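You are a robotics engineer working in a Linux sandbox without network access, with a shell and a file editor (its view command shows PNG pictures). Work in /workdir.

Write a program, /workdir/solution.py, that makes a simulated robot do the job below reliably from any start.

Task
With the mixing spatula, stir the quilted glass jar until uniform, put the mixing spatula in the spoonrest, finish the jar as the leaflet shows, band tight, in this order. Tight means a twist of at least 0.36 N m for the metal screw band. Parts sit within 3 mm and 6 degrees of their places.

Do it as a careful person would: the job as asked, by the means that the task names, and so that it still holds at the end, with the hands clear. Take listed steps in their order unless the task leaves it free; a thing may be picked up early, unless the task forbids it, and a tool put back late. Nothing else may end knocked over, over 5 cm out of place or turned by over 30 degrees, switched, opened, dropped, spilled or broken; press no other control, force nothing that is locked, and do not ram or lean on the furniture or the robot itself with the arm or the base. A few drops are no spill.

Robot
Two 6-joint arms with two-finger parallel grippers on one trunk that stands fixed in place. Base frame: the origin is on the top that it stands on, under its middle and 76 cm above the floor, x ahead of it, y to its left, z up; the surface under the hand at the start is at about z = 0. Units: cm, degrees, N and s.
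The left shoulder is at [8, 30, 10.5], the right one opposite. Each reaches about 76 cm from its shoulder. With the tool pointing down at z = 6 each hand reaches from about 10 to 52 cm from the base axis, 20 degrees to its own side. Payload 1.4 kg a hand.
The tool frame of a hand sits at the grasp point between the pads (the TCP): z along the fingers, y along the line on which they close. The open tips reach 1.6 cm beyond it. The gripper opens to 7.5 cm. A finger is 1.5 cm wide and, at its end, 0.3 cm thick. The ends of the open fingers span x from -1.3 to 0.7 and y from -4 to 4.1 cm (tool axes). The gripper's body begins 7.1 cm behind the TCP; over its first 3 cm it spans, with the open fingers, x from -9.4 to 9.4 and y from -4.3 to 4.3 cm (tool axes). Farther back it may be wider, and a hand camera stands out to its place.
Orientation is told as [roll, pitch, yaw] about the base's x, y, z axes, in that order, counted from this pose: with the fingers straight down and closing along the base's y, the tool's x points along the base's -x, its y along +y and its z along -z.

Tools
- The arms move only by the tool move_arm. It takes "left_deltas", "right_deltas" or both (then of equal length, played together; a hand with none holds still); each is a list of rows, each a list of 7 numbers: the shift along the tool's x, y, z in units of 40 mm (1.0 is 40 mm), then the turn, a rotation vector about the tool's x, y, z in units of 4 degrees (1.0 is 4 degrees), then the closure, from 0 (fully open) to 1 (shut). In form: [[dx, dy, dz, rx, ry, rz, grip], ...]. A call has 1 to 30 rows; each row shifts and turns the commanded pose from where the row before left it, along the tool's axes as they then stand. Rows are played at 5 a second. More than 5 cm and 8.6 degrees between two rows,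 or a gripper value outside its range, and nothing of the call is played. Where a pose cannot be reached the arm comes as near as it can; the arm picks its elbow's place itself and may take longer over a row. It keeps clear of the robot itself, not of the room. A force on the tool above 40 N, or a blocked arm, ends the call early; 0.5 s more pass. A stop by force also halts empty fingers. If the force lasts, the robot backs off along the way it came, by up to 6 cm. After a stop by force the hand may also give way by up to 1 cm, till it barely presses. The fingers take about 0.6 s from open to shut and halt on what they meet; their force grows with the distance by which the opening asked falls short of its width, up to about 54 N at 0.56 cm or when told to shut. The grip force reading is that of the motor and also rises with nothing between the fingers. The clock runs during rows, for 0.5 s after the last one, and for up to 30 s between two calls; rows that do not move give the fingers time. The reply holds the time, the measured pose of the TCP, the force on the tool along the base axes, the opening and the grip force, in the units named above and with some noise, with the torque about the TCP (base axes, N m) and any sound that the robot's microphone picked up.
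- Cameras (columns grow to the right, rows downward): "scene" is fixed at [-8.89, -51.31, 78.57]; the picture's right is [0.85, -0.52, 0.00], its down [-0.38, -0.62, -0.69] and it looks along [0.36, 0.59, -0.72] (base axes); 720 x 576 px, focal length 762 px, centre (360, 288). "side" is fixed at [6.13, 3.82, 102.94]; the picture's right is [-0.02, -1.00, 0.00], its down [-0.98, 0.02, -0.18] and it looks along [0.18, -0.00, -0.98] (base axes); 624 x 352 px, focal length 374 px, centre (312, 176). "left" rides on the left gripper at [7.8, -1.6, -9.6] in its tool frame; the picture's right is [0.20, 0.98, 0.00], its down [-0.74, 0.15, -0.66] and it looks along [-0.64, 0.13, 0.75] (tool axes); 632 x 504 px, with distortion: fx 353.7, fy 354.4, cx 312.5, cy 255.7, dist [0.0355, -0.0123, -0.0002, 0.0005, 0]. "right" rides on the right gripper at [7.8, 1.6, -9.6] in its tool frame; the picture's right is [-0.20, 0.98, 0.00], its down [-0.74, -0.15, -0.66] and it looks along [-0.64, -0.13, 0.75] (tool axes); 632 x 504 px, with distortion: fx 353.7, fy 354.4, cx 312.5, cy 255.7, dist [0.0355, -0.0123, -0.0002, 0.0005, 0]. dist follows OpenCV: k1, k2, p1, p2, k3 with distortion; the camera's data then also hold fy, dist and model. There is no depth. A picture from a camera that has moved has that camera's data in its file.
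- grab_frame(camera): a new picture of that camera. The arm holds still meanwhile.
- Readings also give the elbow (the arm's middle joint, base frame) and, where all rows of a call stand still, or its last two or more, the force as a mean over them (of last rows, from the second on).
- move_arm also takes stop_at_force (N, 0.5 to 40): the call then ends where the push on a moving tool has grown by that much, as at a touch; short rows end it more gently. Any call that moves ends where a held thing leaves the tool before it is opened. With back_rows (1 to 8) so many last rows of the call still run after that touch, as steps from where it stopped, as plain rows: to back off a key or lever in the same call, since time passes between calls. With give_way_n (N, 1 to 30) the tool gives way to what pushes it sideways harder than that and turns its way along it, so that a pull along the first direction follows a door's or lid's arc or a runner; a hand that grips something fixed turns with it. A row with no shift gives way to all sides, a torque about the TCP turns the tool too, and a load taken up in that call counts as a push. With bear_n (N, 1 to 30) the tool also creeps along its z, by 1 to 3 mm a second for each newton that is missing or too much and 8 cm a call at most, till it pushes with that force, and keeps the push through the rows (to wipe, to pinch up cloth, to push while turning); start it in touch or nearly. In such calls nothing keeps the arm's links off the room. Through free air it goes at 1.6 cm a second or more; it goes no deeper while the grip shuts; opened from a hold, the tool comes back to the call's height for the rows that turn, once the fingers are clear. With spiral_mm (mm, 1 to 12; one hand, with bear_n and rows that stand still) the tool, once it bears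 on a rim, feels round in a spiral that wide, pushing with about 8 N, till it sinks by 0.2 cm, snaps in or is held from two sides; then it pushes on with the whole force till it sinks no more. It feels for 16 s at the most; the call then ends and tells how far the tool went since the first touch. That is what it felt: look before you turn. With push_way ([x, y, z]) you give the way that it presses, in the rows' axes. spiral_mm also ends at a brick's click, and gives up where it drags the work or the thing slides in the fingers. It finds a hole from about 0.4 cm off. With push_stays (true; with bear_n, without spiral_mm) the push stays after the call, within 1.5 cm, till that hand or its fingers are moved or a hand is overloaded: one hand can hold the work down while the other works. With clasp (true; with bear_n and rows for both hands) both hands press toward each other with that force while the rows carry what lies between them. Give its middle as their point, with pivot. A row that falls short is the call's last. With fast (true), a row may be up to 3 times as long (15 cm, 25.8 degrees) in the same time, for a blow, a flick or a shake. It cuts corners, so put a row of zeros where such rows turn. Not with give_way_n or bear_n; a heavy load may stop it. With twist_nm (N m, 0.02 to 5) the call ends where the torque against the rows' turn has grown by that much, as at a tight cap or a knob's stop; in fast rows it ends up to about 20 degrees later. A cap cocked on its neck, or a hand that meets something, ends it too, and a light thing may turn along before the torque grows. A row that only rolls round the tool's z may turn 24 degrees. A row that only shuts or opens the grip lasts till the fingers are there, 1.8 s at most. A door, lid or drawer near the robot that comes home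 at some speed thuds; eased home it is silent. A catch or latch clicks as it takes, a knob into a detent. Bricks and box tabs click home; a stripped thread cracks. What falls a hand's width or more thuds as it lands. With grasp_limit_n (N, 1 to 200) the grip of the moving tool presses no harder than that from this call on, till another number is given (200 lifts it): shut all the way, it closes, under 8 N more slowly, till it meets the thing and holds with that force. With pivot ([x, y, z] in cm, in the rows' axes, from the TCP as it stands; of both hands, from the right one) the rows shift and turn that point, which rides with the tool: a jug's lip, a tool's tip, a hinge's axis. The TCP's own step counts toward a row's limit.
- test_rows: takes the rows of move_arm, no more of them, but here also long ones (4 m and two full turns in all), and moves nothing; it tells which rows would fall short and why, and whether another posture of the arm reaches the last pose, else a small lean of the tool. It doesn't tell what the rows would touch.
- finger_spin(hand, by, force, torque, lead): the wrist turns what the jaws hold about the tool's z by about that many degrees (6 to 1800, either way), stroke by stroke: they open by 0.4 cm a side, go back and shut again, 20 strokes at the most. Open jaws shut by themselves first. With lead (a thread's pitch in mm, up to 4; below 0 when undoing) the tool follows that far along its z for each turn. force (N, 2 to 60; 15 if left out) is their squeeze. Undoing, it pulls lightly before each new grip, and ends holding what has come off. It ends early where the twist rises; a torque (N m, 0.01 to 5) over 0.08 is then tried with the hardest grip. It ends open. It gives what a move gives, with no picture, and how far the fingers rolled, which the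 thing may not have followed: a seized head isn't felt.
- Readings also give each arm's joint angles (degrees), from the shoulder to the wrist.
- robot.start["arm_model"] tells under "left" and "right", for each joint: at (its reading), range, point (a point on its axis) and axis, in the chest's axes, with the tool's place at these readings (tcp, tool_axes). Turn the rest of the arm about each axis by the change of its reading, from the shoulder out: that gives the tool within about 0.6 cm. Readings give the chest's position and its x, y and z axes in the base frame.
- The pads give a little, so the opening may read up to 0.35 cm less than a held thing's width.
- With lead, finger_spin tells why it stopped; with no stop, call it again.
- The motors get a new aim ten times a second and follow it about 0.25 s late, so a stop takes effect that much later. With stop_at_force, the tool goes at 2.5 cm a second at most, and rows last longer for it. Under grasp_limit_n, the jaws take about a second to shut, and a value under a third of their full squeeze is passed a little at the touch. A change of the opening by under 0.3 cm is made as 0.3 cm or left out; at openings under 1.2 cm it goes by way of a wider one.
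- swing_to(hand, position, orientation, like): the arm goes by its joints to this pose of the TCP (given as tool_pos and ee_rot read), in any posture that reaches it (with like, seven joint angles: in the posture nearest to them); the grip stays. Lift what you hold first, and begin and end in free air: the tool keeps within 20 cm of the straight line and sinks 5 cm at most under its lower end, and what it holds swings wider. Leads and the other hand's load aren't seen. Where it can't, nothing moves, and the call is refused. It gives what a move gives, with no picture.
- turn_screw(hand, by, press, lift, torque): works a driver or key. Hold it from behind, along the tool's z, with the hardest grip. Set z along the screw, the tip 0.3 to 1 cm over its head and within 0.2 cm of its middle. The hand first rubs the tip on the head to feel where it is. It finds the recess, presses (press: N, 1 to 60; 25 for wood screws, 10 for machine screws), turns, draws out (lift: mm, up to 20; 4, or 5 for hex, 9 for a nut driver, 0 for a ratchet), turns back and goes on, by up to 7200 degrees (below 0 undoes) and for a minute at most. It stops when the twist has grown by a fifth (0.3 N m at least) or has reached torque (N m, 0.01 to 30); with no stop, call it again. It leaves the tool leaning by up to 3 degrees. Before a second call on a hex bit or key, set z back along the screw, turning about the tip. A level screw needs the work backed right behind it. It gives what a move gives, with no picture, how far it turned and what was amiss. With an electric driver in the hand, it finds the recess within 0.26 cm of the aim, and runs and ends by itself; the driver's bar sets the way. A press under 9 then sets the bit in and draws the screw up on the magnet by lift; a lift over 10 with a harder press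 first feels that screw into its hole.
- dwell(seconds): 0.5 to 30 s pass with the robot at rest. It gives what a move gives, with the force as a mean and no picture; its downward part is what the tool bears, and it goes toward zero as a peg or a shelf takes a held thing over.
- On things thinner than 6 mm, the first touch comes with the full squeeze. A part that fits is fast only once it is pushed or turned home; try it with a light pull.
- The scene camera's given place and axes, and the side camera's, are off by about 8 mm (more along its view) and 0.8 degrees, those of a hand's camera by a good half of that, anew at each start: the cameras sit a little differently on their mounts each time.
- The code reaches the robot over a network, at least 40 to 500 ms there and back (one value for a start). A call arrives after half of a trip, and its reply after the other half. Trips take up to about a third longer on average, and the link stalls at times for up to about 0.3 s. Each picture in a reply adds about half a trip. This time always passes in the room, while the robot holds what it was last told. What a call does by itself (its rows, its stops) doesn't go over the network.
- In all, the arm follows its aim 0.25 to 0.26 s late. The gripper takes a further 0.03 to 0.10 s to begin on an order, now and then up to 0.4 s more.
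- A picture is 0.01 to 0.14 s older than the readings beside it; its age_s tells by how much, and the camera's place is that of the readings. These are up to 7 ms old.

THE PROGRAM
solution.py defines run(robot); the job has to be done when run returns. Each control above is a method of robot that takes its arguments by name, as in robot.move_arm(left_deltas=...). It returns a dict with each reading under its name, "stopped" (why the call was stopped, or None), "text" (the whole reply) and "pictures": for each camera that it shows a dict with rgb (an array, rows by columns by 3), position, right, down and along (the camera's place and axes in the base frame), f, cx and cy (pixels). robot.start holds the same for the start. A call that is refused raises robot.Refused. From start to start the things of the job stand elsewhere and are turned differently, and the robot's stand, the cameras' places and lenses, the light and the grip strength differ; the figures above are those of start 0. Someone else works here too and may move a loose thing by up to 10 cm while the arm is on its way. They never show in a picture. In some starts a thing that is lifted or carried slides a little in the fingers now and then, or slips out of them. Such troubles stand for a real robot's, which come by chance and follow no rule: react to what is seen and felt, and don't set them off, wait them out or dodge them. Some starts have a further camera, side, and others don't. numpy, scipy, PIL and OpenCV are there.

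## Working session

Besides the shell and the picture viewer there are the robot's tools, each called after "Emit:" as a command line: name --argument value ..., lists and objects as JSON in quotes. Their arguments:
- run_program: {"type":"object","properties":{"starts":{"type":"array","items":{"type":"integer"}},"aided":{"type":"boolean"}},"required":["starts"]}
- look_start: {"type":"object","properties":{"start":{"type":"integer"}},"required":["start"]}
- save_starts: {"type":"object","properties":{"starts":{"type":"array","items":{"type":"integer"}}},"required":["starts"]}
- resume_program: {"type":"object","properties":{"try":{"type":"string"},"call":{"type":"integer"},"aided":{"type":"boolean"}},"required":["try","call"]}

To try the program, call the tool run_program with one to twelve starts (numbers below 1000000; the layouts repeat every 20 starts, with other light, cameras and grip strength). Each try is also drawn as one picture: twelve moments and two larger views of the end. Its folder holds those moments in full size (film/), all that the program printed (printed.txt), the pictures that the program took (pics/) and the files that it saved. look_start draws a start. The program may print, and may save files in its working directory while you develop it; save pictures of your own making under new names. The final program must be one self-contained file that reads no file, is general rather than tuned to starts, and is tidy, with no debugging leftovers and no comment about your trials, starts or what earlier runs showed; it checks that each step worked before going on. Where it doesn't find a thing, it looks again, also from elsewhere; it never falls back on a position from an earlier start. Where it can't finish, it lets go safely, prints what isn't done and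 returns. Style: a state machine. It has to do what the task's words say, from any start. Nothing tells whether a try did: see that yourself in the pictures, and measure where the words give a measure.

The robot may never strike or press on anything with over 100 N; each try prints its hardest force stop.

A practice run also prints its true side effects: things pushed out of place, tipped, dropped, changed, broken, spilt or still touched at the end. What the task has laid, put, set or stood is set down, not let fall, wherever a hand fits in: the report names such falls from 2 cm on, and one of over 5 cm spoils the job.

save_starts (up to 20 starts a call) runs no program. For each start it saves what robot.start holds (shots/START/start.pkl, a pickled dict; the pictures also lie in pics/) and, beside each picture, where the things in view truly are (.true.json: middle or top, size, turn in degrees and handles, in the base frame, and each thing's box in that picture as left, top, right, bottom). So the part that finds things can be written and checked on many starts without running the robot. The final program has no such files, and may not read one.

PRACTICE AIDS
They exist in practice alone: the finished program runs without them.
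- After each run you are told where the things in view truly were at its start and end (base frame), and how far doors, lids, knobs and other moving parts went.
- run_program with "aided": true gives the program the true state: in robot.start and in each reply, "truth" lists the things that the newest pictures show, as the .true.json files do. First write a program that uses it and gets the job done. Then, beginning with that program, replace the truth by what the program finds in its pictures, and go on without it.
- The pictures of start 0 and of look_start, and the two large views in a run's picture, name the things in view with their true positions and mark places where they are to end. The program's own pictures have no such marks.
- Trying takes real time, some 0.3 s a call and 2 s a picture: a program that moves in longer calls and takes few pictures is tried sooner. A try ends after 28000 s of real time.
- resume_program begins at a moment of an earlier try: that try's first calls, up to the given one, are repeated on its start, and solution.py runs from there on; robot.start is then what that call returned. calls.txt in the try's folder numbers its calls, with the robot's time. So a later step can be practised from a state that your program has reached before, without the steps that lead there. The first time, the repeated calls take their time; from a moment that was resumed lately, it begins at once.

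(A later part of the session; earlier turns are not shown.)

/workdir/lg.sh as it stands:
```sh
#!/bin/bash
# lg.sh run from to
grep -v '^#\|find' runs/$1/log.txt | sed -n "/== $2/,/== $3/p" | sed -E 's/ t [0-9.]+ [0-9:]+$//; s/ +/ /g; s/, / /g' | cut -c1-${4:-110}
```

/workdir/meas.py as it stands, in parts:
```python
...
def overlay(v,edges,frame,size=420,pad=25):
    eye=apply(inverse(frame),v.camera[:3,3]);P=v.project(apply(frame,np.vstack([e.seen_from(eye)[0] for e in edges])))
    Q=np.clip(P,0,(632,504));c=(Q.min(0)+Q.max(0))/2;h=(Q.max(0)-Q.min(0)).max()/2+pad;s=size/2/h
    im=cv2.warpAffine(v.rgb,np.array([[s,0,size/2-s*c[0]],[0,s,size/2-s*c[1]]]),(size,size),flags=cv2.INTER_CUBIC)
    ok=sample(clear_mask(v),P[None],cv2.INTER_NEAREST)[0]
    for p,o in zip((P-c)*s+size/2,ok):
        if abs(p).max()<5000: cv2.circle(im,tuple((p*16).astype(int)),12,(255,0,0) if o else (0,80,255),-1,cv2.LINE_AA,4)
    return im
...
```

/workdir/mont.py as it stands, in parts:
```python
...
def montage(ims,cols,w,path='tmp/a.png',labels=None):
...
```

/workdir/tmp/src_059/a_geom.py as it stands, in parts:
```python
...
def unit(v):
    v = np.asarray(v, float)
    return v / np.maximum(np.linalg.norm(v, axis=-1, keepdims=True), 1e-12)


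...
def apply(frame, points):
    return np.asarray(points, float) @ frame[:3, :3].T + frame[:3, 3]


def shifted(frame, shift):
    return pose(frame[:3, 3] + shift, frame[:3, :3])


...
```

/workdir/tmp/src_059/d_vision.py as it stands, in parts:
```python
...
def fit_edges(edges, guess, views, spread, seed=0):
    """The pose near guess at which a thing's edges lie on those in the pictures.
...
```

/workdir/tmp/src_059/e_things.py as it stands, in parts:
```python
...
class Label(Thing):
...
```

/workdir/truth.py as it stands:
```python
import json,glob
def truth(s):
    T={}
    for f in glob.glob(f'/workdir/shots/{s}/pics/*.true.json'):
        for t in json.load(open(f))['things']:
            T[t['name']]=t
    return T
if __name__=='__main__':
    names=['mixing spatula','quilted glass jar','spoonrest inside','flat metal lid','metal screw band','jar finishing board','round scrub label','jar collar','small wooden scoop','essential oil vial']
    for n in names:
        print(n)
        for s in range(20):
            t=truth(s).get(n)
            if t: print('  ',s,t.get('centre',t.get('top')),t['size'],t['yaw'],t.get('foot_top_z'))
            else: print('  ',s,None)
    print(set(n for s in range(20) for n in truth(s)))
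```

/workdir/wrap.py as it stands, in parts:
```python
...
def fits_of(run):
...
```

```bash
cd /workdir && cat dry2.py
```

```text
"""oracle dry run: python dry2.py layout [thing dx dy]..."""
import sys
from dev import *
from truth import truth
from hands import hand,cKDTree
src=open('/workdir/dry.py').read();exec(src[src.index('class Fake'):src.index('os.makedirs')])
KEY={'jar':'quilted','lid':'flat metal','band':'screw band','label':'scrub label','collar':'collar','scoop':'scoop','vial':'vial','spatula':'spatula','spoonrest':'spoonrest','board':'board'}
ST=dict(STATES);BEND=-2
def dry(s,moves={},check=True,only=None,verbose=False):
    T=truth(s);f=Fake();b=Bench(f);cur=[None,None];worst={};where={}
    def true(th):
        t=[v for k,v in T.items() if KEY[th.name] in k][0];c=np.array(t.get('centre',t.get('top')));m=moves.get(th.name,(0,0,0))
        return level(np.r_[c[:2]+m[:2],th.heights[0]],(t['yaw']+(0 if th in(Spatula,Spoonrest) else 90)+m[2])*(len(th.yaws)>1))
    other=[(26,34.5,2.1,10.5),(33.5,41.5,1.7,8.2),(48.5,43.5,4.5,8),(-1,0,2.6,30),(0,0,5,6),(35.5,-2.7,2.2,1.8),(51.5,-23,4.5,5)]
    def survey(s):
        s.park(*s.arms)
        for th in THINGS: s.places[th]=true(th)
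        s.clutter=np.array([np.r_[x,y,0]+r*direction(a) for x,y,r,h in other for a in range(0,360,45)])
    Bench.survey=survey;core.fit_edges=lambda e,g,v,sp,*a,**k:(g,.9-(sp[4]==7)*abs(np.degrees(np.arcsin((inverse(v[0].tool)@g)[2,0]))-BEND)/900);core.tint=core.turned_by=lambda *a:0.;core.SWIRLS=(1,);core.ROUNDS=(1,1)
    def shut(a,force=54):
        a.closure=1.;a.play([],still=1);a.opening=f.w[a.side]=Jar.width if(a.side=='right' and cur[1] is Band) else Jar.neck if cur[0]=='stir' else cur[1].width;f.lock[a.side]=a.opening
    Arm.press=lambda a,*x:None;Arm.shut=shut;f.lock={};f.rows=0;ma=f.move_arm;rp=f.rep;f.tq=0
    def rep():
        for k in list(f.lock):
            if f.w[k]>f.lock[k]: del f.lock[k]
            else: f.w[k]=f.lock[k]
        r=rp()
        if len(f.lock)==2 and cur[1] is Band: f.tq+=1
        r['left_wrist_torque']=[0,0,1.2*(f.tq>32)];return r
    f.rep=rep;H={}
    def note(k,d):
        if d<worst.get((cur[0],k),9):
            worst[cur[0],k]=d;fr=sys._getframe()
            while '/src/' not in fr.f_code.co_filename or 'b_arm' in fr.f_code.co_filename: fr=fr.f_back
            where[cur[0],k]='@%s:%d'%(fr.f_code.co_name,fr.f_lineno)+(' %s %s %s %s'%(b.left.true_pose(f.q['left'])[:3,3].round(),f.q['left'].round(),b.right.true_pose(f.q['right'])[:3,3].round(),f.q['right'].round()) if verbose else '')
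    def move_arm(**kw):
        for k in('left','right'):
            for row in kw.get(k+'_deltas',[]):
                f.rep=lambda:None;ma(**{k+'_deltas':[row]});f.t-=.9;f.rep=rep
                note('joint',f.c[k].margin(f.q[k])/2)
                if not check: continue
                W={}
                for a in b.arms:
                    w=round(max(f.w[a.side],f.lock.get(a.side,0)))
                    if(a.side,w)not in H: H[a.side,w]=hand(a,w)[::5]
                    W[a.side]=apply(a.true_pose(f.q[a.side]),H[a.side,w])
                a=getattr(b,k);P=W[k]
                if a.held is Spatula: P=np.vstack([P,apply(a.true_pose(f.q[k])@a.hold,np.linspace(-Spatula.tip,Spatula.tip,18))])
                if np.linalg.norm(W['left'].mean(0)-W['right'].mean(0))<35: note('hands',cKDTree(W['left' if k=='right' else 'right']).query(P,distance_upper_bound=3)[0].min()-.5)
                for x,y,r,h in other: note('o%d'%y,np.hypot(np.maximum(np.hypot(P[:,0]-x,P[:,1]-y)-r,0),np.maximum(P[:,2]-h,0)).min())
                for th,F in b.places.items():
                    if th is not cur[1] and th is not a.held and th not in(Board,Spoonrest) and(F[2,3]<8 or th in(Scoop,Vial)): note(th.name,th.distance(F,P).min())
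                m=(P[:,1]>-12)&(P[:,1]<27)&(P[:,2]<27)
                if m.any(): note('leaf',((48.8+.58*P[m,2]-P[m,0])*.865).min())
        f.t+=.9;f.rows+=1;return rep()
    f.move_arm=move_arm
    def ws(n,g):
        def h(b,th):
            cur[:]=n,th
            if only and not any(o in n for o in only+('survey',)): return
            try: return g(b,th)
            except StepFailed as e: print('!!',n,e);raise KeyboardInterrupt
        return h
    for k,v in ST.items(): STATES[k]=(ws(k,v[0]),)+v[1:]
    try: work(b,ORDER[0]);cur[0]='end';b.park(*b.arms)
    except KeyboardInterrupt: pass
    print(s,moves,'t',round(f.t),'calls',f.rows,('\n' if verbose else '; ').join('%s/%s %.1f%s'%(k[0].replace(' the ',' ')[:14],k[1],v,where[k]) for k,v in worst.items() if v<1 and not(k[1]=='jar' and not k[0].startswith('take'))),flush=True)
if __name__=='__main__':
    for s in sys.argv[1:]: dry(int(s))
```

```bash
cd /workdir && cat > tmp/v.py <<'E'
from wrap import *
fits,V=fits_of('059_start33')
ims=[]
for k in (49,56,62,65):
    f=fits[k];ims+=[overlay(V[n],f['edges'],f['F'],400) for n in f['views'][:1]]
f=fits[65];ims.append(overlay(V[301],f['edges'],f['F'],400))
ims.append(V[300].rgb)
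montage(ims,3,400)
E
python tmp/v.py 2>&1 | tail -3 || true; PYTHONPATH=$PYTHONPATH:/workdir python tmp/v.py; for s in 27 28 29 30 31 32 34 35 36 37 38; do echo $s $(./lg.sh 059_start$s 'stick the label' 'smooth' 150 | grep -E "abel \['r" | sed -E 's/.*\] (y-?[0-9]+ t[0-9]+ q[0-9.]+).*\] ?([0-9]*)/\1 T\2/' | tr '\n' '|'); done
```

```text
27
28 y-0 t30 q0.80 T35|y1 t22 q0.84 T27|
29 y-4 t32 q0.77 T44|y-2 t23 q0.83 T29|
30 y-1 t23 q0.54 T38|y1 t6 q0.63 T13|
31 y-3 t34 q0.71 T45|y-2 t21 q0.80 T28|
32 y2 t52 q0.78 T56|y2 t22 q0.83 T27|
34 y-2 t35 q0.73 T45|y-2 t20 q0.78 T26|
35 y-4 t36 q0.63 T46|y-3 t21 q0.70 T26|
36 y-1 t26 q0.76 T42|y-1 t24 q0.83 T33|
37 y-2 t48 q0.65 T53|y1 t14 q0.60 T23|
38 y-5 t39 q0.72 T47|y-0 t21 q0.82 T28|
```

View /workdir/tmp/a.png

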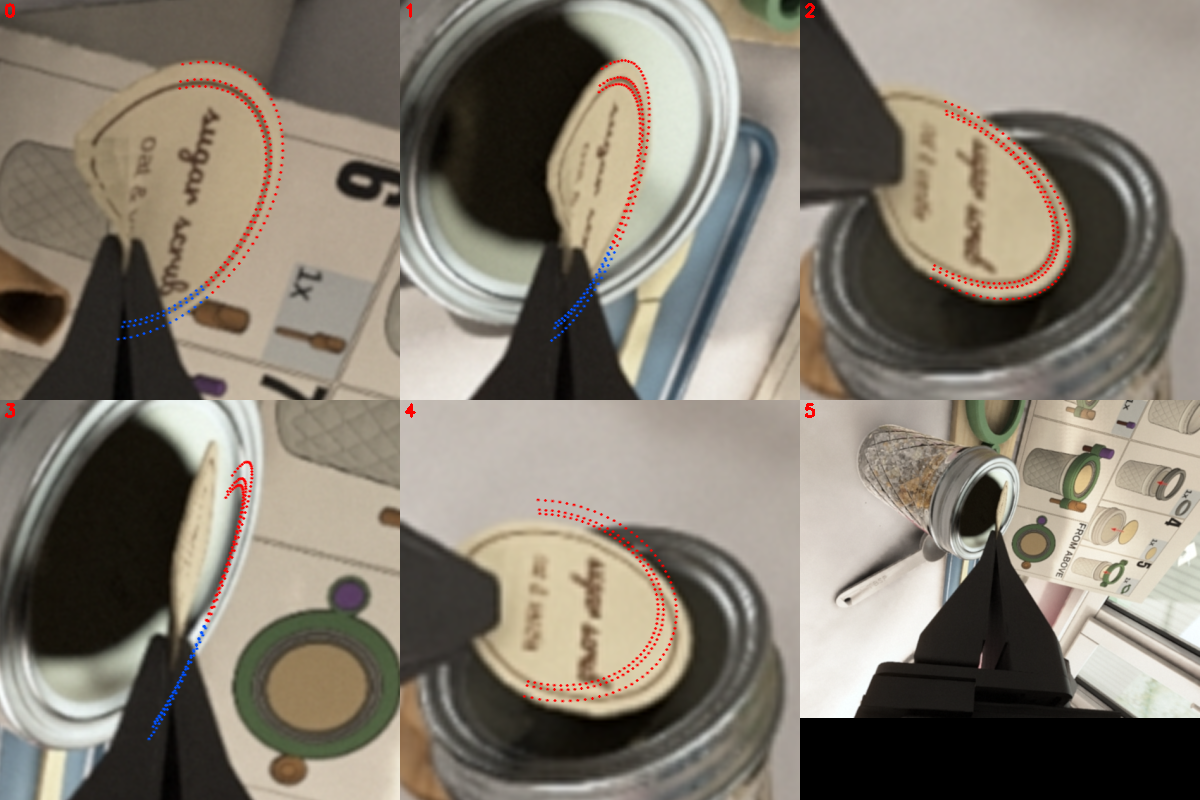

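```bash
cd /workdir
cat > tmp/v.py <<'E'
import sys;sys.path.insert(0,'/workdir')
from wrap import *
runs=sorted(os.path.basename(p) for p in glob.glob('/workdir/runs/05[6-9]_start*'))
for r in runs:
    try: fits,V=fits_of(r)
    except Exception as e: continue
    ks=[k for k,f in enumerate(fits) if f['name']=='label' and f['by']=='measure' and V.get(f['views'][0]).side=='right']
    if not ks: continue
    k=ks[0];lab=fits[k];band=fits[k-1]
    t=lambda f:np.array(f['truth'].get('centre',f['truth'].get('top')))
    print(r,'seen',(lab['F'][:3,3]-band['F'][:3,3]).round(2),'true',(t(lab)-t(band)).round(1),'yaw',lab['truth']['yaw'],'q%.2f'%lab['q'])
E
python tmp/v.py; ./lg.sh 059_start32 'stick the label' 'take the collar' 150 | grep -v _label;  ./lg.sh 059_start34 'stick the label' 'take the collar' 150 | grep -v _label
```

```text
056_start5 seen [ 0.04 -0.18  1.55] true [ 0.  -0.1  0.7] yaw -96.0 q0.81
057_start19 seen [0.03 0.   1.55] true [0.  0.1 0.7] yaw -82.0 q0.76
057_start23 seen [-0.08  0.04  1.53] true [-0.1  0.   0.7] yaw -87.0 q0.73
057_start26 seen [ 0.02 -0.08  1.55] true [-0.1  0.   0.7] yaw -93.0 q0.74
059_start28 seen [-0.04  0.05  1.57] true [-0.1  0.1  0.7] yaw -92.0 q0.85
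059_start29 seen [-0.07  0.2   1.52] true [-0.1  0.3  0.7] yaw -91.0 q0.87
059_start30 seen [-0.07 -0.13  1.59] true [-0.1  0.   0.7] yaw -90.0 q0.56
059_start31 seen [-0.11  0.01  1.49] true [-0.1  0.   0.7] yaw -100.0 q0.85
059_start32 seen [0.21 0.13 1.54] true [0.2 0.2 0.7] yaw -95.0 q0.83
059_start34 seen [-0.06  0.18  1.51] true [0.  0.3 0.7] yaw -98.0 q0.84
059_start35 seen [-0.1  -0.08  1.58] true [-0.1  0.   0.7] yaw -83.0 q0.73
059_start36 seen [-0.01 -0.06  1.53] true [0.  0.  0.7] yaw -89.0 q0.87
059_start37 seen [-0.06 -0.16  1.56] true [-0.1 -0.1  0.7] yaw -90.0 q0.72
059_start38 seen [-0.02  0.06  1.49] true [0.  0.1 0.7] yaw -92.0 q0.85
== stick the label on call 285
 fit 53 band ['r289'] [30.54 7.26 9.01] y1 t0 q0.82 d0.12 T [31.0 5.7 9.7] 
 fit 54 band ['r292'] [30.54 7.28 8.98] y1 t0 q0.75 d0.05 T [31.0 5.7 9.7] 
 fit 55 band ['l291'] [30.08 7.34 8.96] y1 t0 q0.78 d0.47 T [31.0 5.7 9.7] 
 fit 62 label abel ['r292'] [29.82 7.21 12.22] y2 t52 q0.78 d0.11 T [30.9 5.6 12.3] 56
 fit 63 band ['r299'] [30.5 7.31 8.98] y1 t0 q0.69 d0.42 T [31.0 5.7 9.7] 
 fit 64 band ['l298'] [30.32 7.48 8.78] y1 t0 q0.68 d0.29 T [31.0 5.7 9.7] 
 fit 71 label abel ['r299'] [30.32 7.06 11.41] y2 t22 q0.83 d0.47 T [31.1 5.6 11.5] 27
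 ~ 305 label [31.3 5.9 10.8] y-94 t0
 one_sided 308 1.57
 ~ 309 label [31.2 5.8 10.5] y-96 t0
== smooth the label call 312
 fit 72 band ['r326'] [30.51 7.42 8.99] y1 t0 q0.81 d0.21 T [31.1 5.7 9.7] 
 fit 73 label ['r326'] [30.72 7.54 10.52] y1 t0 q0.83 d0.28 T [31.3 5.9 10.4] 
== take the collar call 327
== stick the label on call 411
 fit 69 band ['r415'] [31.08 5.7 8.82] y0 t0 q0.82 d0.29 T [31.3 5.6 9.7] 
 fit 70 band ['r418'] [31.1 5.67 8.84] y0 t0 q0.68 d0.12 T [31.3 5.6 9.7] 
 fit 71 band ['l417'] [30.82 5.9 8.89] y0 t0 q0.75 d0.40 T [31.3 5.6 9.7] 
 fit 78 label abel ['r418'] [30.58 5.82 11.61] y-2 t35 q0.73 d0.15 T [31.2 5.5 12.1] 45
 fit 79 band ['r421'] [31.09 5.7 8.84] y0 t0 q0.77 d0.36 T [31.3 5.6 9.7] 
 fit 80 band ['l420'] [30.82 5.95 8.9 ] y0 t0 q0.71 d0.42 T [31.3 5.6 9.7] 
 fit 87 label abel ['r421'] [30.72 5.75 11.13] y-2 t20 q0.78 d0.17 T [31.2 5.5 11.6] 26
 ~ 427 lid [31.5 5.6 10.2] y-115 t0
 ~ 427 label [31.4 5.8 10.8] y-91 t0
 ~ 430 lid [30.9 5.5 10.3] y-113 t3
 ~ 430 label [30.7 5.6 10.8] y-90 t3
 ~ 430 band [30.9 5.5 9.8] y25 t3
 one_sided 430 1.62
 ~ 431 jar [31.4 5.5 5.1] y-95 t0
 ~ 431 lid [31.4 5.4 10.2] y-120 t0
 ~ 431 label [31.4 5.6 10.5] y-96 t0
 ~ 431 band [31.4 5.5 9.7] y21 t0
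== smooth the label call 434
 fit 88 band ['r448'] [31.13 5.7 8.83] y0 t0 q0.82 d0.42 T [31.4 5.5 9.7] 
 fit 89 label ['r448'] [31.07 5.88 10.34] y0 t0 q0.84 d0.22 T [31.4 5.8 10.4] 
== take the collar call 449
```

```bash
cd /workdir
cat > tmp/lab_eval.py <<'E'
import sys;sys.path.insert(0,'/workdir')
from wrap import *
runs=sorted(os.path.basename(p) for p in glob.glob('/workdir/runs/05[6-9]_start*'))
t=lambda f:np.array(f['truth'].get('centre',f['truth'].get('top')))
rows=[]
for r in runs:
    try: fits,V=fits_of(r)
    except Exception as e: continue
    ks=[k for k,f in enumerate(fits) if f['name']=='label' and f['by']=='measure' and V.get(f['views'][0]).side=='right']
    if not ks: continue
    k=ks[0];fin=(fits[k]['F'][:3,3]-fits[k-1]['F'][:3,3])
    ray=unit(fits[k]['F'][:3,3]-V[fits[k]['views'][0]].camera[:3,3]);fin=fin+ray*(1.47-fin[2])/ray[2]
    js=[k for k,f in enumerate(fits) if f['by']=='stick_label'];j=js[-1]
    used=fits[j];band=fits[j-7];assert band['name']=='band'
    own=V[band['views'][0]];other=V[used['views'][0]];g=used['guess']
    far=2.4*X
    # free fit in other view, then intersect
    Fo,q=fit_edges(Label.front,used['F'],[other],(.3,.3,.3,3,4,0))
    P=np.array([0,0,0.])
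    ph,po=apply(g,P),apply(Fo,P);r1=unit(ph-own.camera[:3,3]);r2=unit(po-other.camera[:3,3])
    (a,b),*_=np.linalg.lstsq(np.c_[r1,-r2],po-ph,rcond=None)
    Fi=shifted(Fo,b*r2)
    Fj,qj=fit_edges(Label.front,g,[own,other],(.3,.3,.3,3,4,0))
    d=lambda F:(apply(F,far)-apply(used['F'],far))[:2].round(2)
    print(r[2:],'final',fin[:2].round(2),'inter',d(Fi),'joint',d(Fj),'q%.2f'%qj,'| used-T',(used['F'][:3,3]-band['F'][:3,3]-(t(used)-t(band))-.8*Z).round(2),'inter-T',(Fi[:3,3]-band['F'][:3,3]-(t(used)-t(band))-.8*Z).round(2),'joint-T',(Fj[:3,3]-band['F'][:3,3]-(t(used)-t(band))-.8*Z).round(2))
    rows.append(np.r_[fin[:2],fin[:2]-d(Fi),fin[:2]-d(Fj)])
rows=np.array(rows);print(rows.mean(0).round(2),rows.std(0).round(2),r1,r2)
E
python tmp/lab_eval.py
```

```text
Traceback (most recent call last):
  File "/workdir/tmp/lab_eval.py", line 14, in <module>
    used=fits[j];band=fits[j-7];assert band['name']=='band'
                                       ^^^^^^^^^^^^^^^^^^^^
AssertionError
```

```bash
cd /workdir && sed -i "s/band=fits\[j-7\];assert band\['name'\]=='band'/band=[f for f in fits[:j] if f['name']=='band'][-1]/" tmp/lab_eval.py && python tmp/lab_eval.py | sed -E 's/ +/ /g'
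```

```text
6_start5 final [ 0.01 -0.09] inter [ 0. -0.] joint [ 0. -0.07] q0.71 | used-T [-0.01 0.07 -0.47] inter-T [-0.01 0.07 -0.47] joint-T [ 0.06 -0.01 -0.31]
7_start19 final [-0. 0.09] inter [-0. -0.] joint [0.01 0.07] q0.78 | used-T [-0.03 -0.01 -0.57] inter-T [-0.04 -0.01 -0.58] joint-T [-0.05 0.05 -0.67]
7_start23 final [-0.1 0.1] inter [ 0.01 -0.01] joint [-0.02 0.07] q0.76 | used-T [ 0.02 -0.08 -0.26] inter-T [ 0. -0.09 -0.27] joint-T [-0.01 -0.01 -0.33]
7_start26 final [-0.01 0.01] inter [-0.03 0.03] joint [ 0.01 -0.01] q0.77 | used-T [-0.04 -0.02 -0.39] inter-T [-0.06 0.01 -0.41] joint-T [-0.07 -0.03 -0.56]
9_start28 final [-0.07 0.17] inter [ 0.01 -0.07] joint [0.05 0.01] q0.67 | used-T [-0. -0.21 -0.1 ] inter-T [ 0.02 -0.28 -0.04] joint-T [ 0.05 -0.22 0. ]
9_start29 final [-0.08 0.26] inter [ 0.01 -0.01] joint [-0.02 0.03] q0.79 | used-T [-0. -0.04 -0.49] inter-T [-0.01 -0.05 -0.5 ] joint-T [-0.02 -0.01 -0.51]
9_start30 final [-0.1 0. ] inter [ 0.26 -0.01] joint [ 0.11 -0.1 ] q0.70 | used-T [ 0.1 -0.05 -0.57] inter-T [ 0.35 -0.06 -0.78] joint-T [ 0.21 -0.16 -0.99]
9_start31 final [-0.12 0.04] inter [-0. 0.] joint [0.01 0.05] q0.75 | used-T [-0.03 -0.1 -0.42] inter-T [-0.04 -0.1 -0.43] joint-T [-0.01 -0.05 -0.38]
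9_start32 final [0.2 0.2] inter [ 0.02 -0.08] joint [-0.03 0.18] q0.79 | used-T [-0.1 -0.31 0.04] inter-T [-0.06 -0.39 0.12] joint-T [-0.11 -0.14 -0.11]
9_start34 final [-0.08 0.23] inter [-0. 0.] joint [0.02 0.07] q0.76 | used-T [ 0. -0.11 -0.47] inter-T [-0.01 -0.1 -0.49] joint-T [ 0.02 -0.03 -0.45]
9_start35 final [-0.13 0.04] inter [-0.03 0.02] joint [-0.01 -0.07] q0.72 | used-T [-0.01 0.09 -0.46] inter-T [-0.01 0.11 -0.46] joint-T [-0.06 0.02 -0.57]
9_start36 final [-0.02 0. ] inter [-0. 0.01] joint [0.01 0.04] q0.79 | used-T [-0.05 -0.02 -0.51] inter-T [-0.05 -0.02 -0.51] joint-T [-0.05 0.01 -0.54]
9_start37 final [-0.08 -0.05] inter [-0.1 -0.18] joint [ 0.06 -0.44] q0.60 | used-T [ 0.1 0.04 -0.25] inter-T [ 0.04 -0.14 -0.36] joint-T [ 0.16 -0.4 -0.03]
9_start38 final [-0.02 0.09] inter [ 0. -0.01] joint [0.01 0.03] q0.78 | used-T [-0.01 -0.05 -0.43] inter-T [-0.01 -0.06 -0.44] joint-T [-0.01 -0.02 -0.46]
[-0.04 0.08 -0.05 0.1 -0.06 0.09] [0.08 0.1 0.11 0.11 0.1 0.11] [ 0.57 -0.46 -0.69] [-0.17 0.76 -0.63]
```

```bash
cd /workdir
for r in 056_start5 057_start19 057_start23 057_start26 059_start{28,29,30,31,35,36,37,38}; do echo $r $(./lg.sh $r 'stick the label' 'take the collar' 150 | grep -E "~|one_sided|== smooth" | grep -v 'lid\|band' | sed 's/== smooth the label call/SM/; s/~//' | tr '\n' '|'); done
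```

```text
056_start5 316 label [30.7 5.4 10.8] y-91 t0| one_sided 319 1.57| 322 label [30.7 5.3 10.4] y-96 t0|SM 323|
057_start19 366 label [25.7 8.8 10.9] y-89 t2| 369 jar [25.4 8.7 5.2] y-145 t3| 369 label [25. 8.5 10.7] y-88 t3| one_sided 369 1.61| 370 label [25.4 8.7 10.7] y-88 t2| 372 jar [25.7 8.8 5.1] y-145 t0| 372 label [25.7 8.8 10.4] y-81 t0|SM 373|
057_start23 313 spatula [42.4 -7.2 0.7] y90 t0| 328 jar [25.8 8.5 5.1] y-139 t0| 328 label [25.7 8.4 10.8] y-88 t0| 331 label [25.4 8.3 10.7] y-89 t2| one_sided 331 1.59| 334 label [25.7 8.5 10.4] y-89 t0|SM 335|
057_start26 354 label [26.8 7.6 10.8] y-91 t0| 357 label [26.5 7.4 10.7] y-92 t1| one_sided 357 1.63| 358 label [26.8 7.6 10.6] y-93 t0|SM 361|
059_start28 301 jar [31.3 5.7 5.1] y-87 t0| 301 label [31.3 5.9 10.8] y-89 t0| 304 label [31. 5.7 10.7] y-90 t1| one_sided 304 1.58| 305 label [31.3 5.8 10.6] y-91 t0| 307 jar [31.4 5.7 5.1] y-89 t0|SM 308|
059_start29 304 jar [31.4 5.7 5.1] y-93 t0| 304 label [31.3 5.9 10.8] y-90 t0| 307 label [30.9 5.8 10.7] y-89 t2| one_sided 307 1.63| 308 label [31.3 5.9 10.6] y-90 t0|SM 311|
059_start30 301 spoonrest [41.4 -5.7 0.4] y-88 t0| 301 spoonrest [41.4 -5.7 0.6] y-88 t0| 313 spatula [41.9 -5.1 0.7] y87 t0| 322 jar [31.2 5.9 5.1] y-89 t0| 323 label [31.1 5.9 10.8] y-89 t0| 326 label [30.6 5.8 10.7] y-90 t2| one_sided 326 1.58| 327 label [30.9 5.8 10.7] y-91 t1| 329 label [31. 5.9 10.4] y-90 t0|SM 330|
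059_start31 308 label [31.3 5.6 10.8] y-91 t0| 311 label [31. 5.4 10.7] y-90 t2| one_sided 311 1.58| 314 label [31.3 5.7 10.4] y-100 t0|SM 315|
059_start35 283 spoonrest [41.8 -3.9 0.4] y-90 t0| 286 board [43. 20.7 2. ] y-90 t0| 286 spoonrest [41.8 -3.8 0.7] y-90 t0| 288 scoop [46.7 25.2 4.5] y-91 t0| 288 vial [46.7 19.7 3.6] y-91 t0| 296 collar [42.2 13.3 1.7] y-90 t0| 297 spoonrest [41.9 -3.7 0.6] y-90 t0| 301 spatula [41.6 -4.2 0.8] y86 t1| 301 jar [31. 5.6 5.1] y-91 t0| 301 label [30.9 5.6 10.8] y-89 t0| 304 jar [30.8 5.5 5.2] y-92 t3| 304 label [30.4 5.4 10.7] y-92 t3| one_sided 304 1.6| 306 label [30.5 5.4 10.7] y-86 t2| 307 jar [31. 5.6 5.1] y-92 t0| 307 label [30.8 5.6 10.4] y-84 t0|SM 308| 312 board [43. 21. 2.] y-90 t0| 313 spoonrest [41.9 -3.5 0.7] y-90 t1| 316 scoop [46.7 25.5 4.5] y-91 t0| 316 vial [46.7 20. 3.6] y-91 t0| 321 spoonrest [41.9 -3.4 0.5] y-91 t0| 323 spatula [41.6 -3.9 0.8] y86 t1| 323 collar [42.2 13.6 1.7] y-91 t0|
059_start36 308 label [31.4 5.9 10.8] y-91 t0| one_sided 311 1.62| 314 label [31.5 5.9 10.4] y-89 t0|SM 315|
059_start37 321 label [31. 5.7 10.8] y-90 t0| one_sided 324 1.61| 327 label [31. 5.6 10.4] y-90 t0|SM 328|
059_start38 345 jar [31.3 5.6 5.1] y-91 t0| 345 label [31.4 5.6 10.8] y-88 t0| 348 label [31. 5.4 10.7] y-86 t2| one_sided 348 1.57| 349 jar [31.3 5.5 5.1] y-93 t1| 349 label [31.3 5.5 10.6] y-89 t1| 351 jar [31.3 5.4 5.1] y-95 t0|SM 352|
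```

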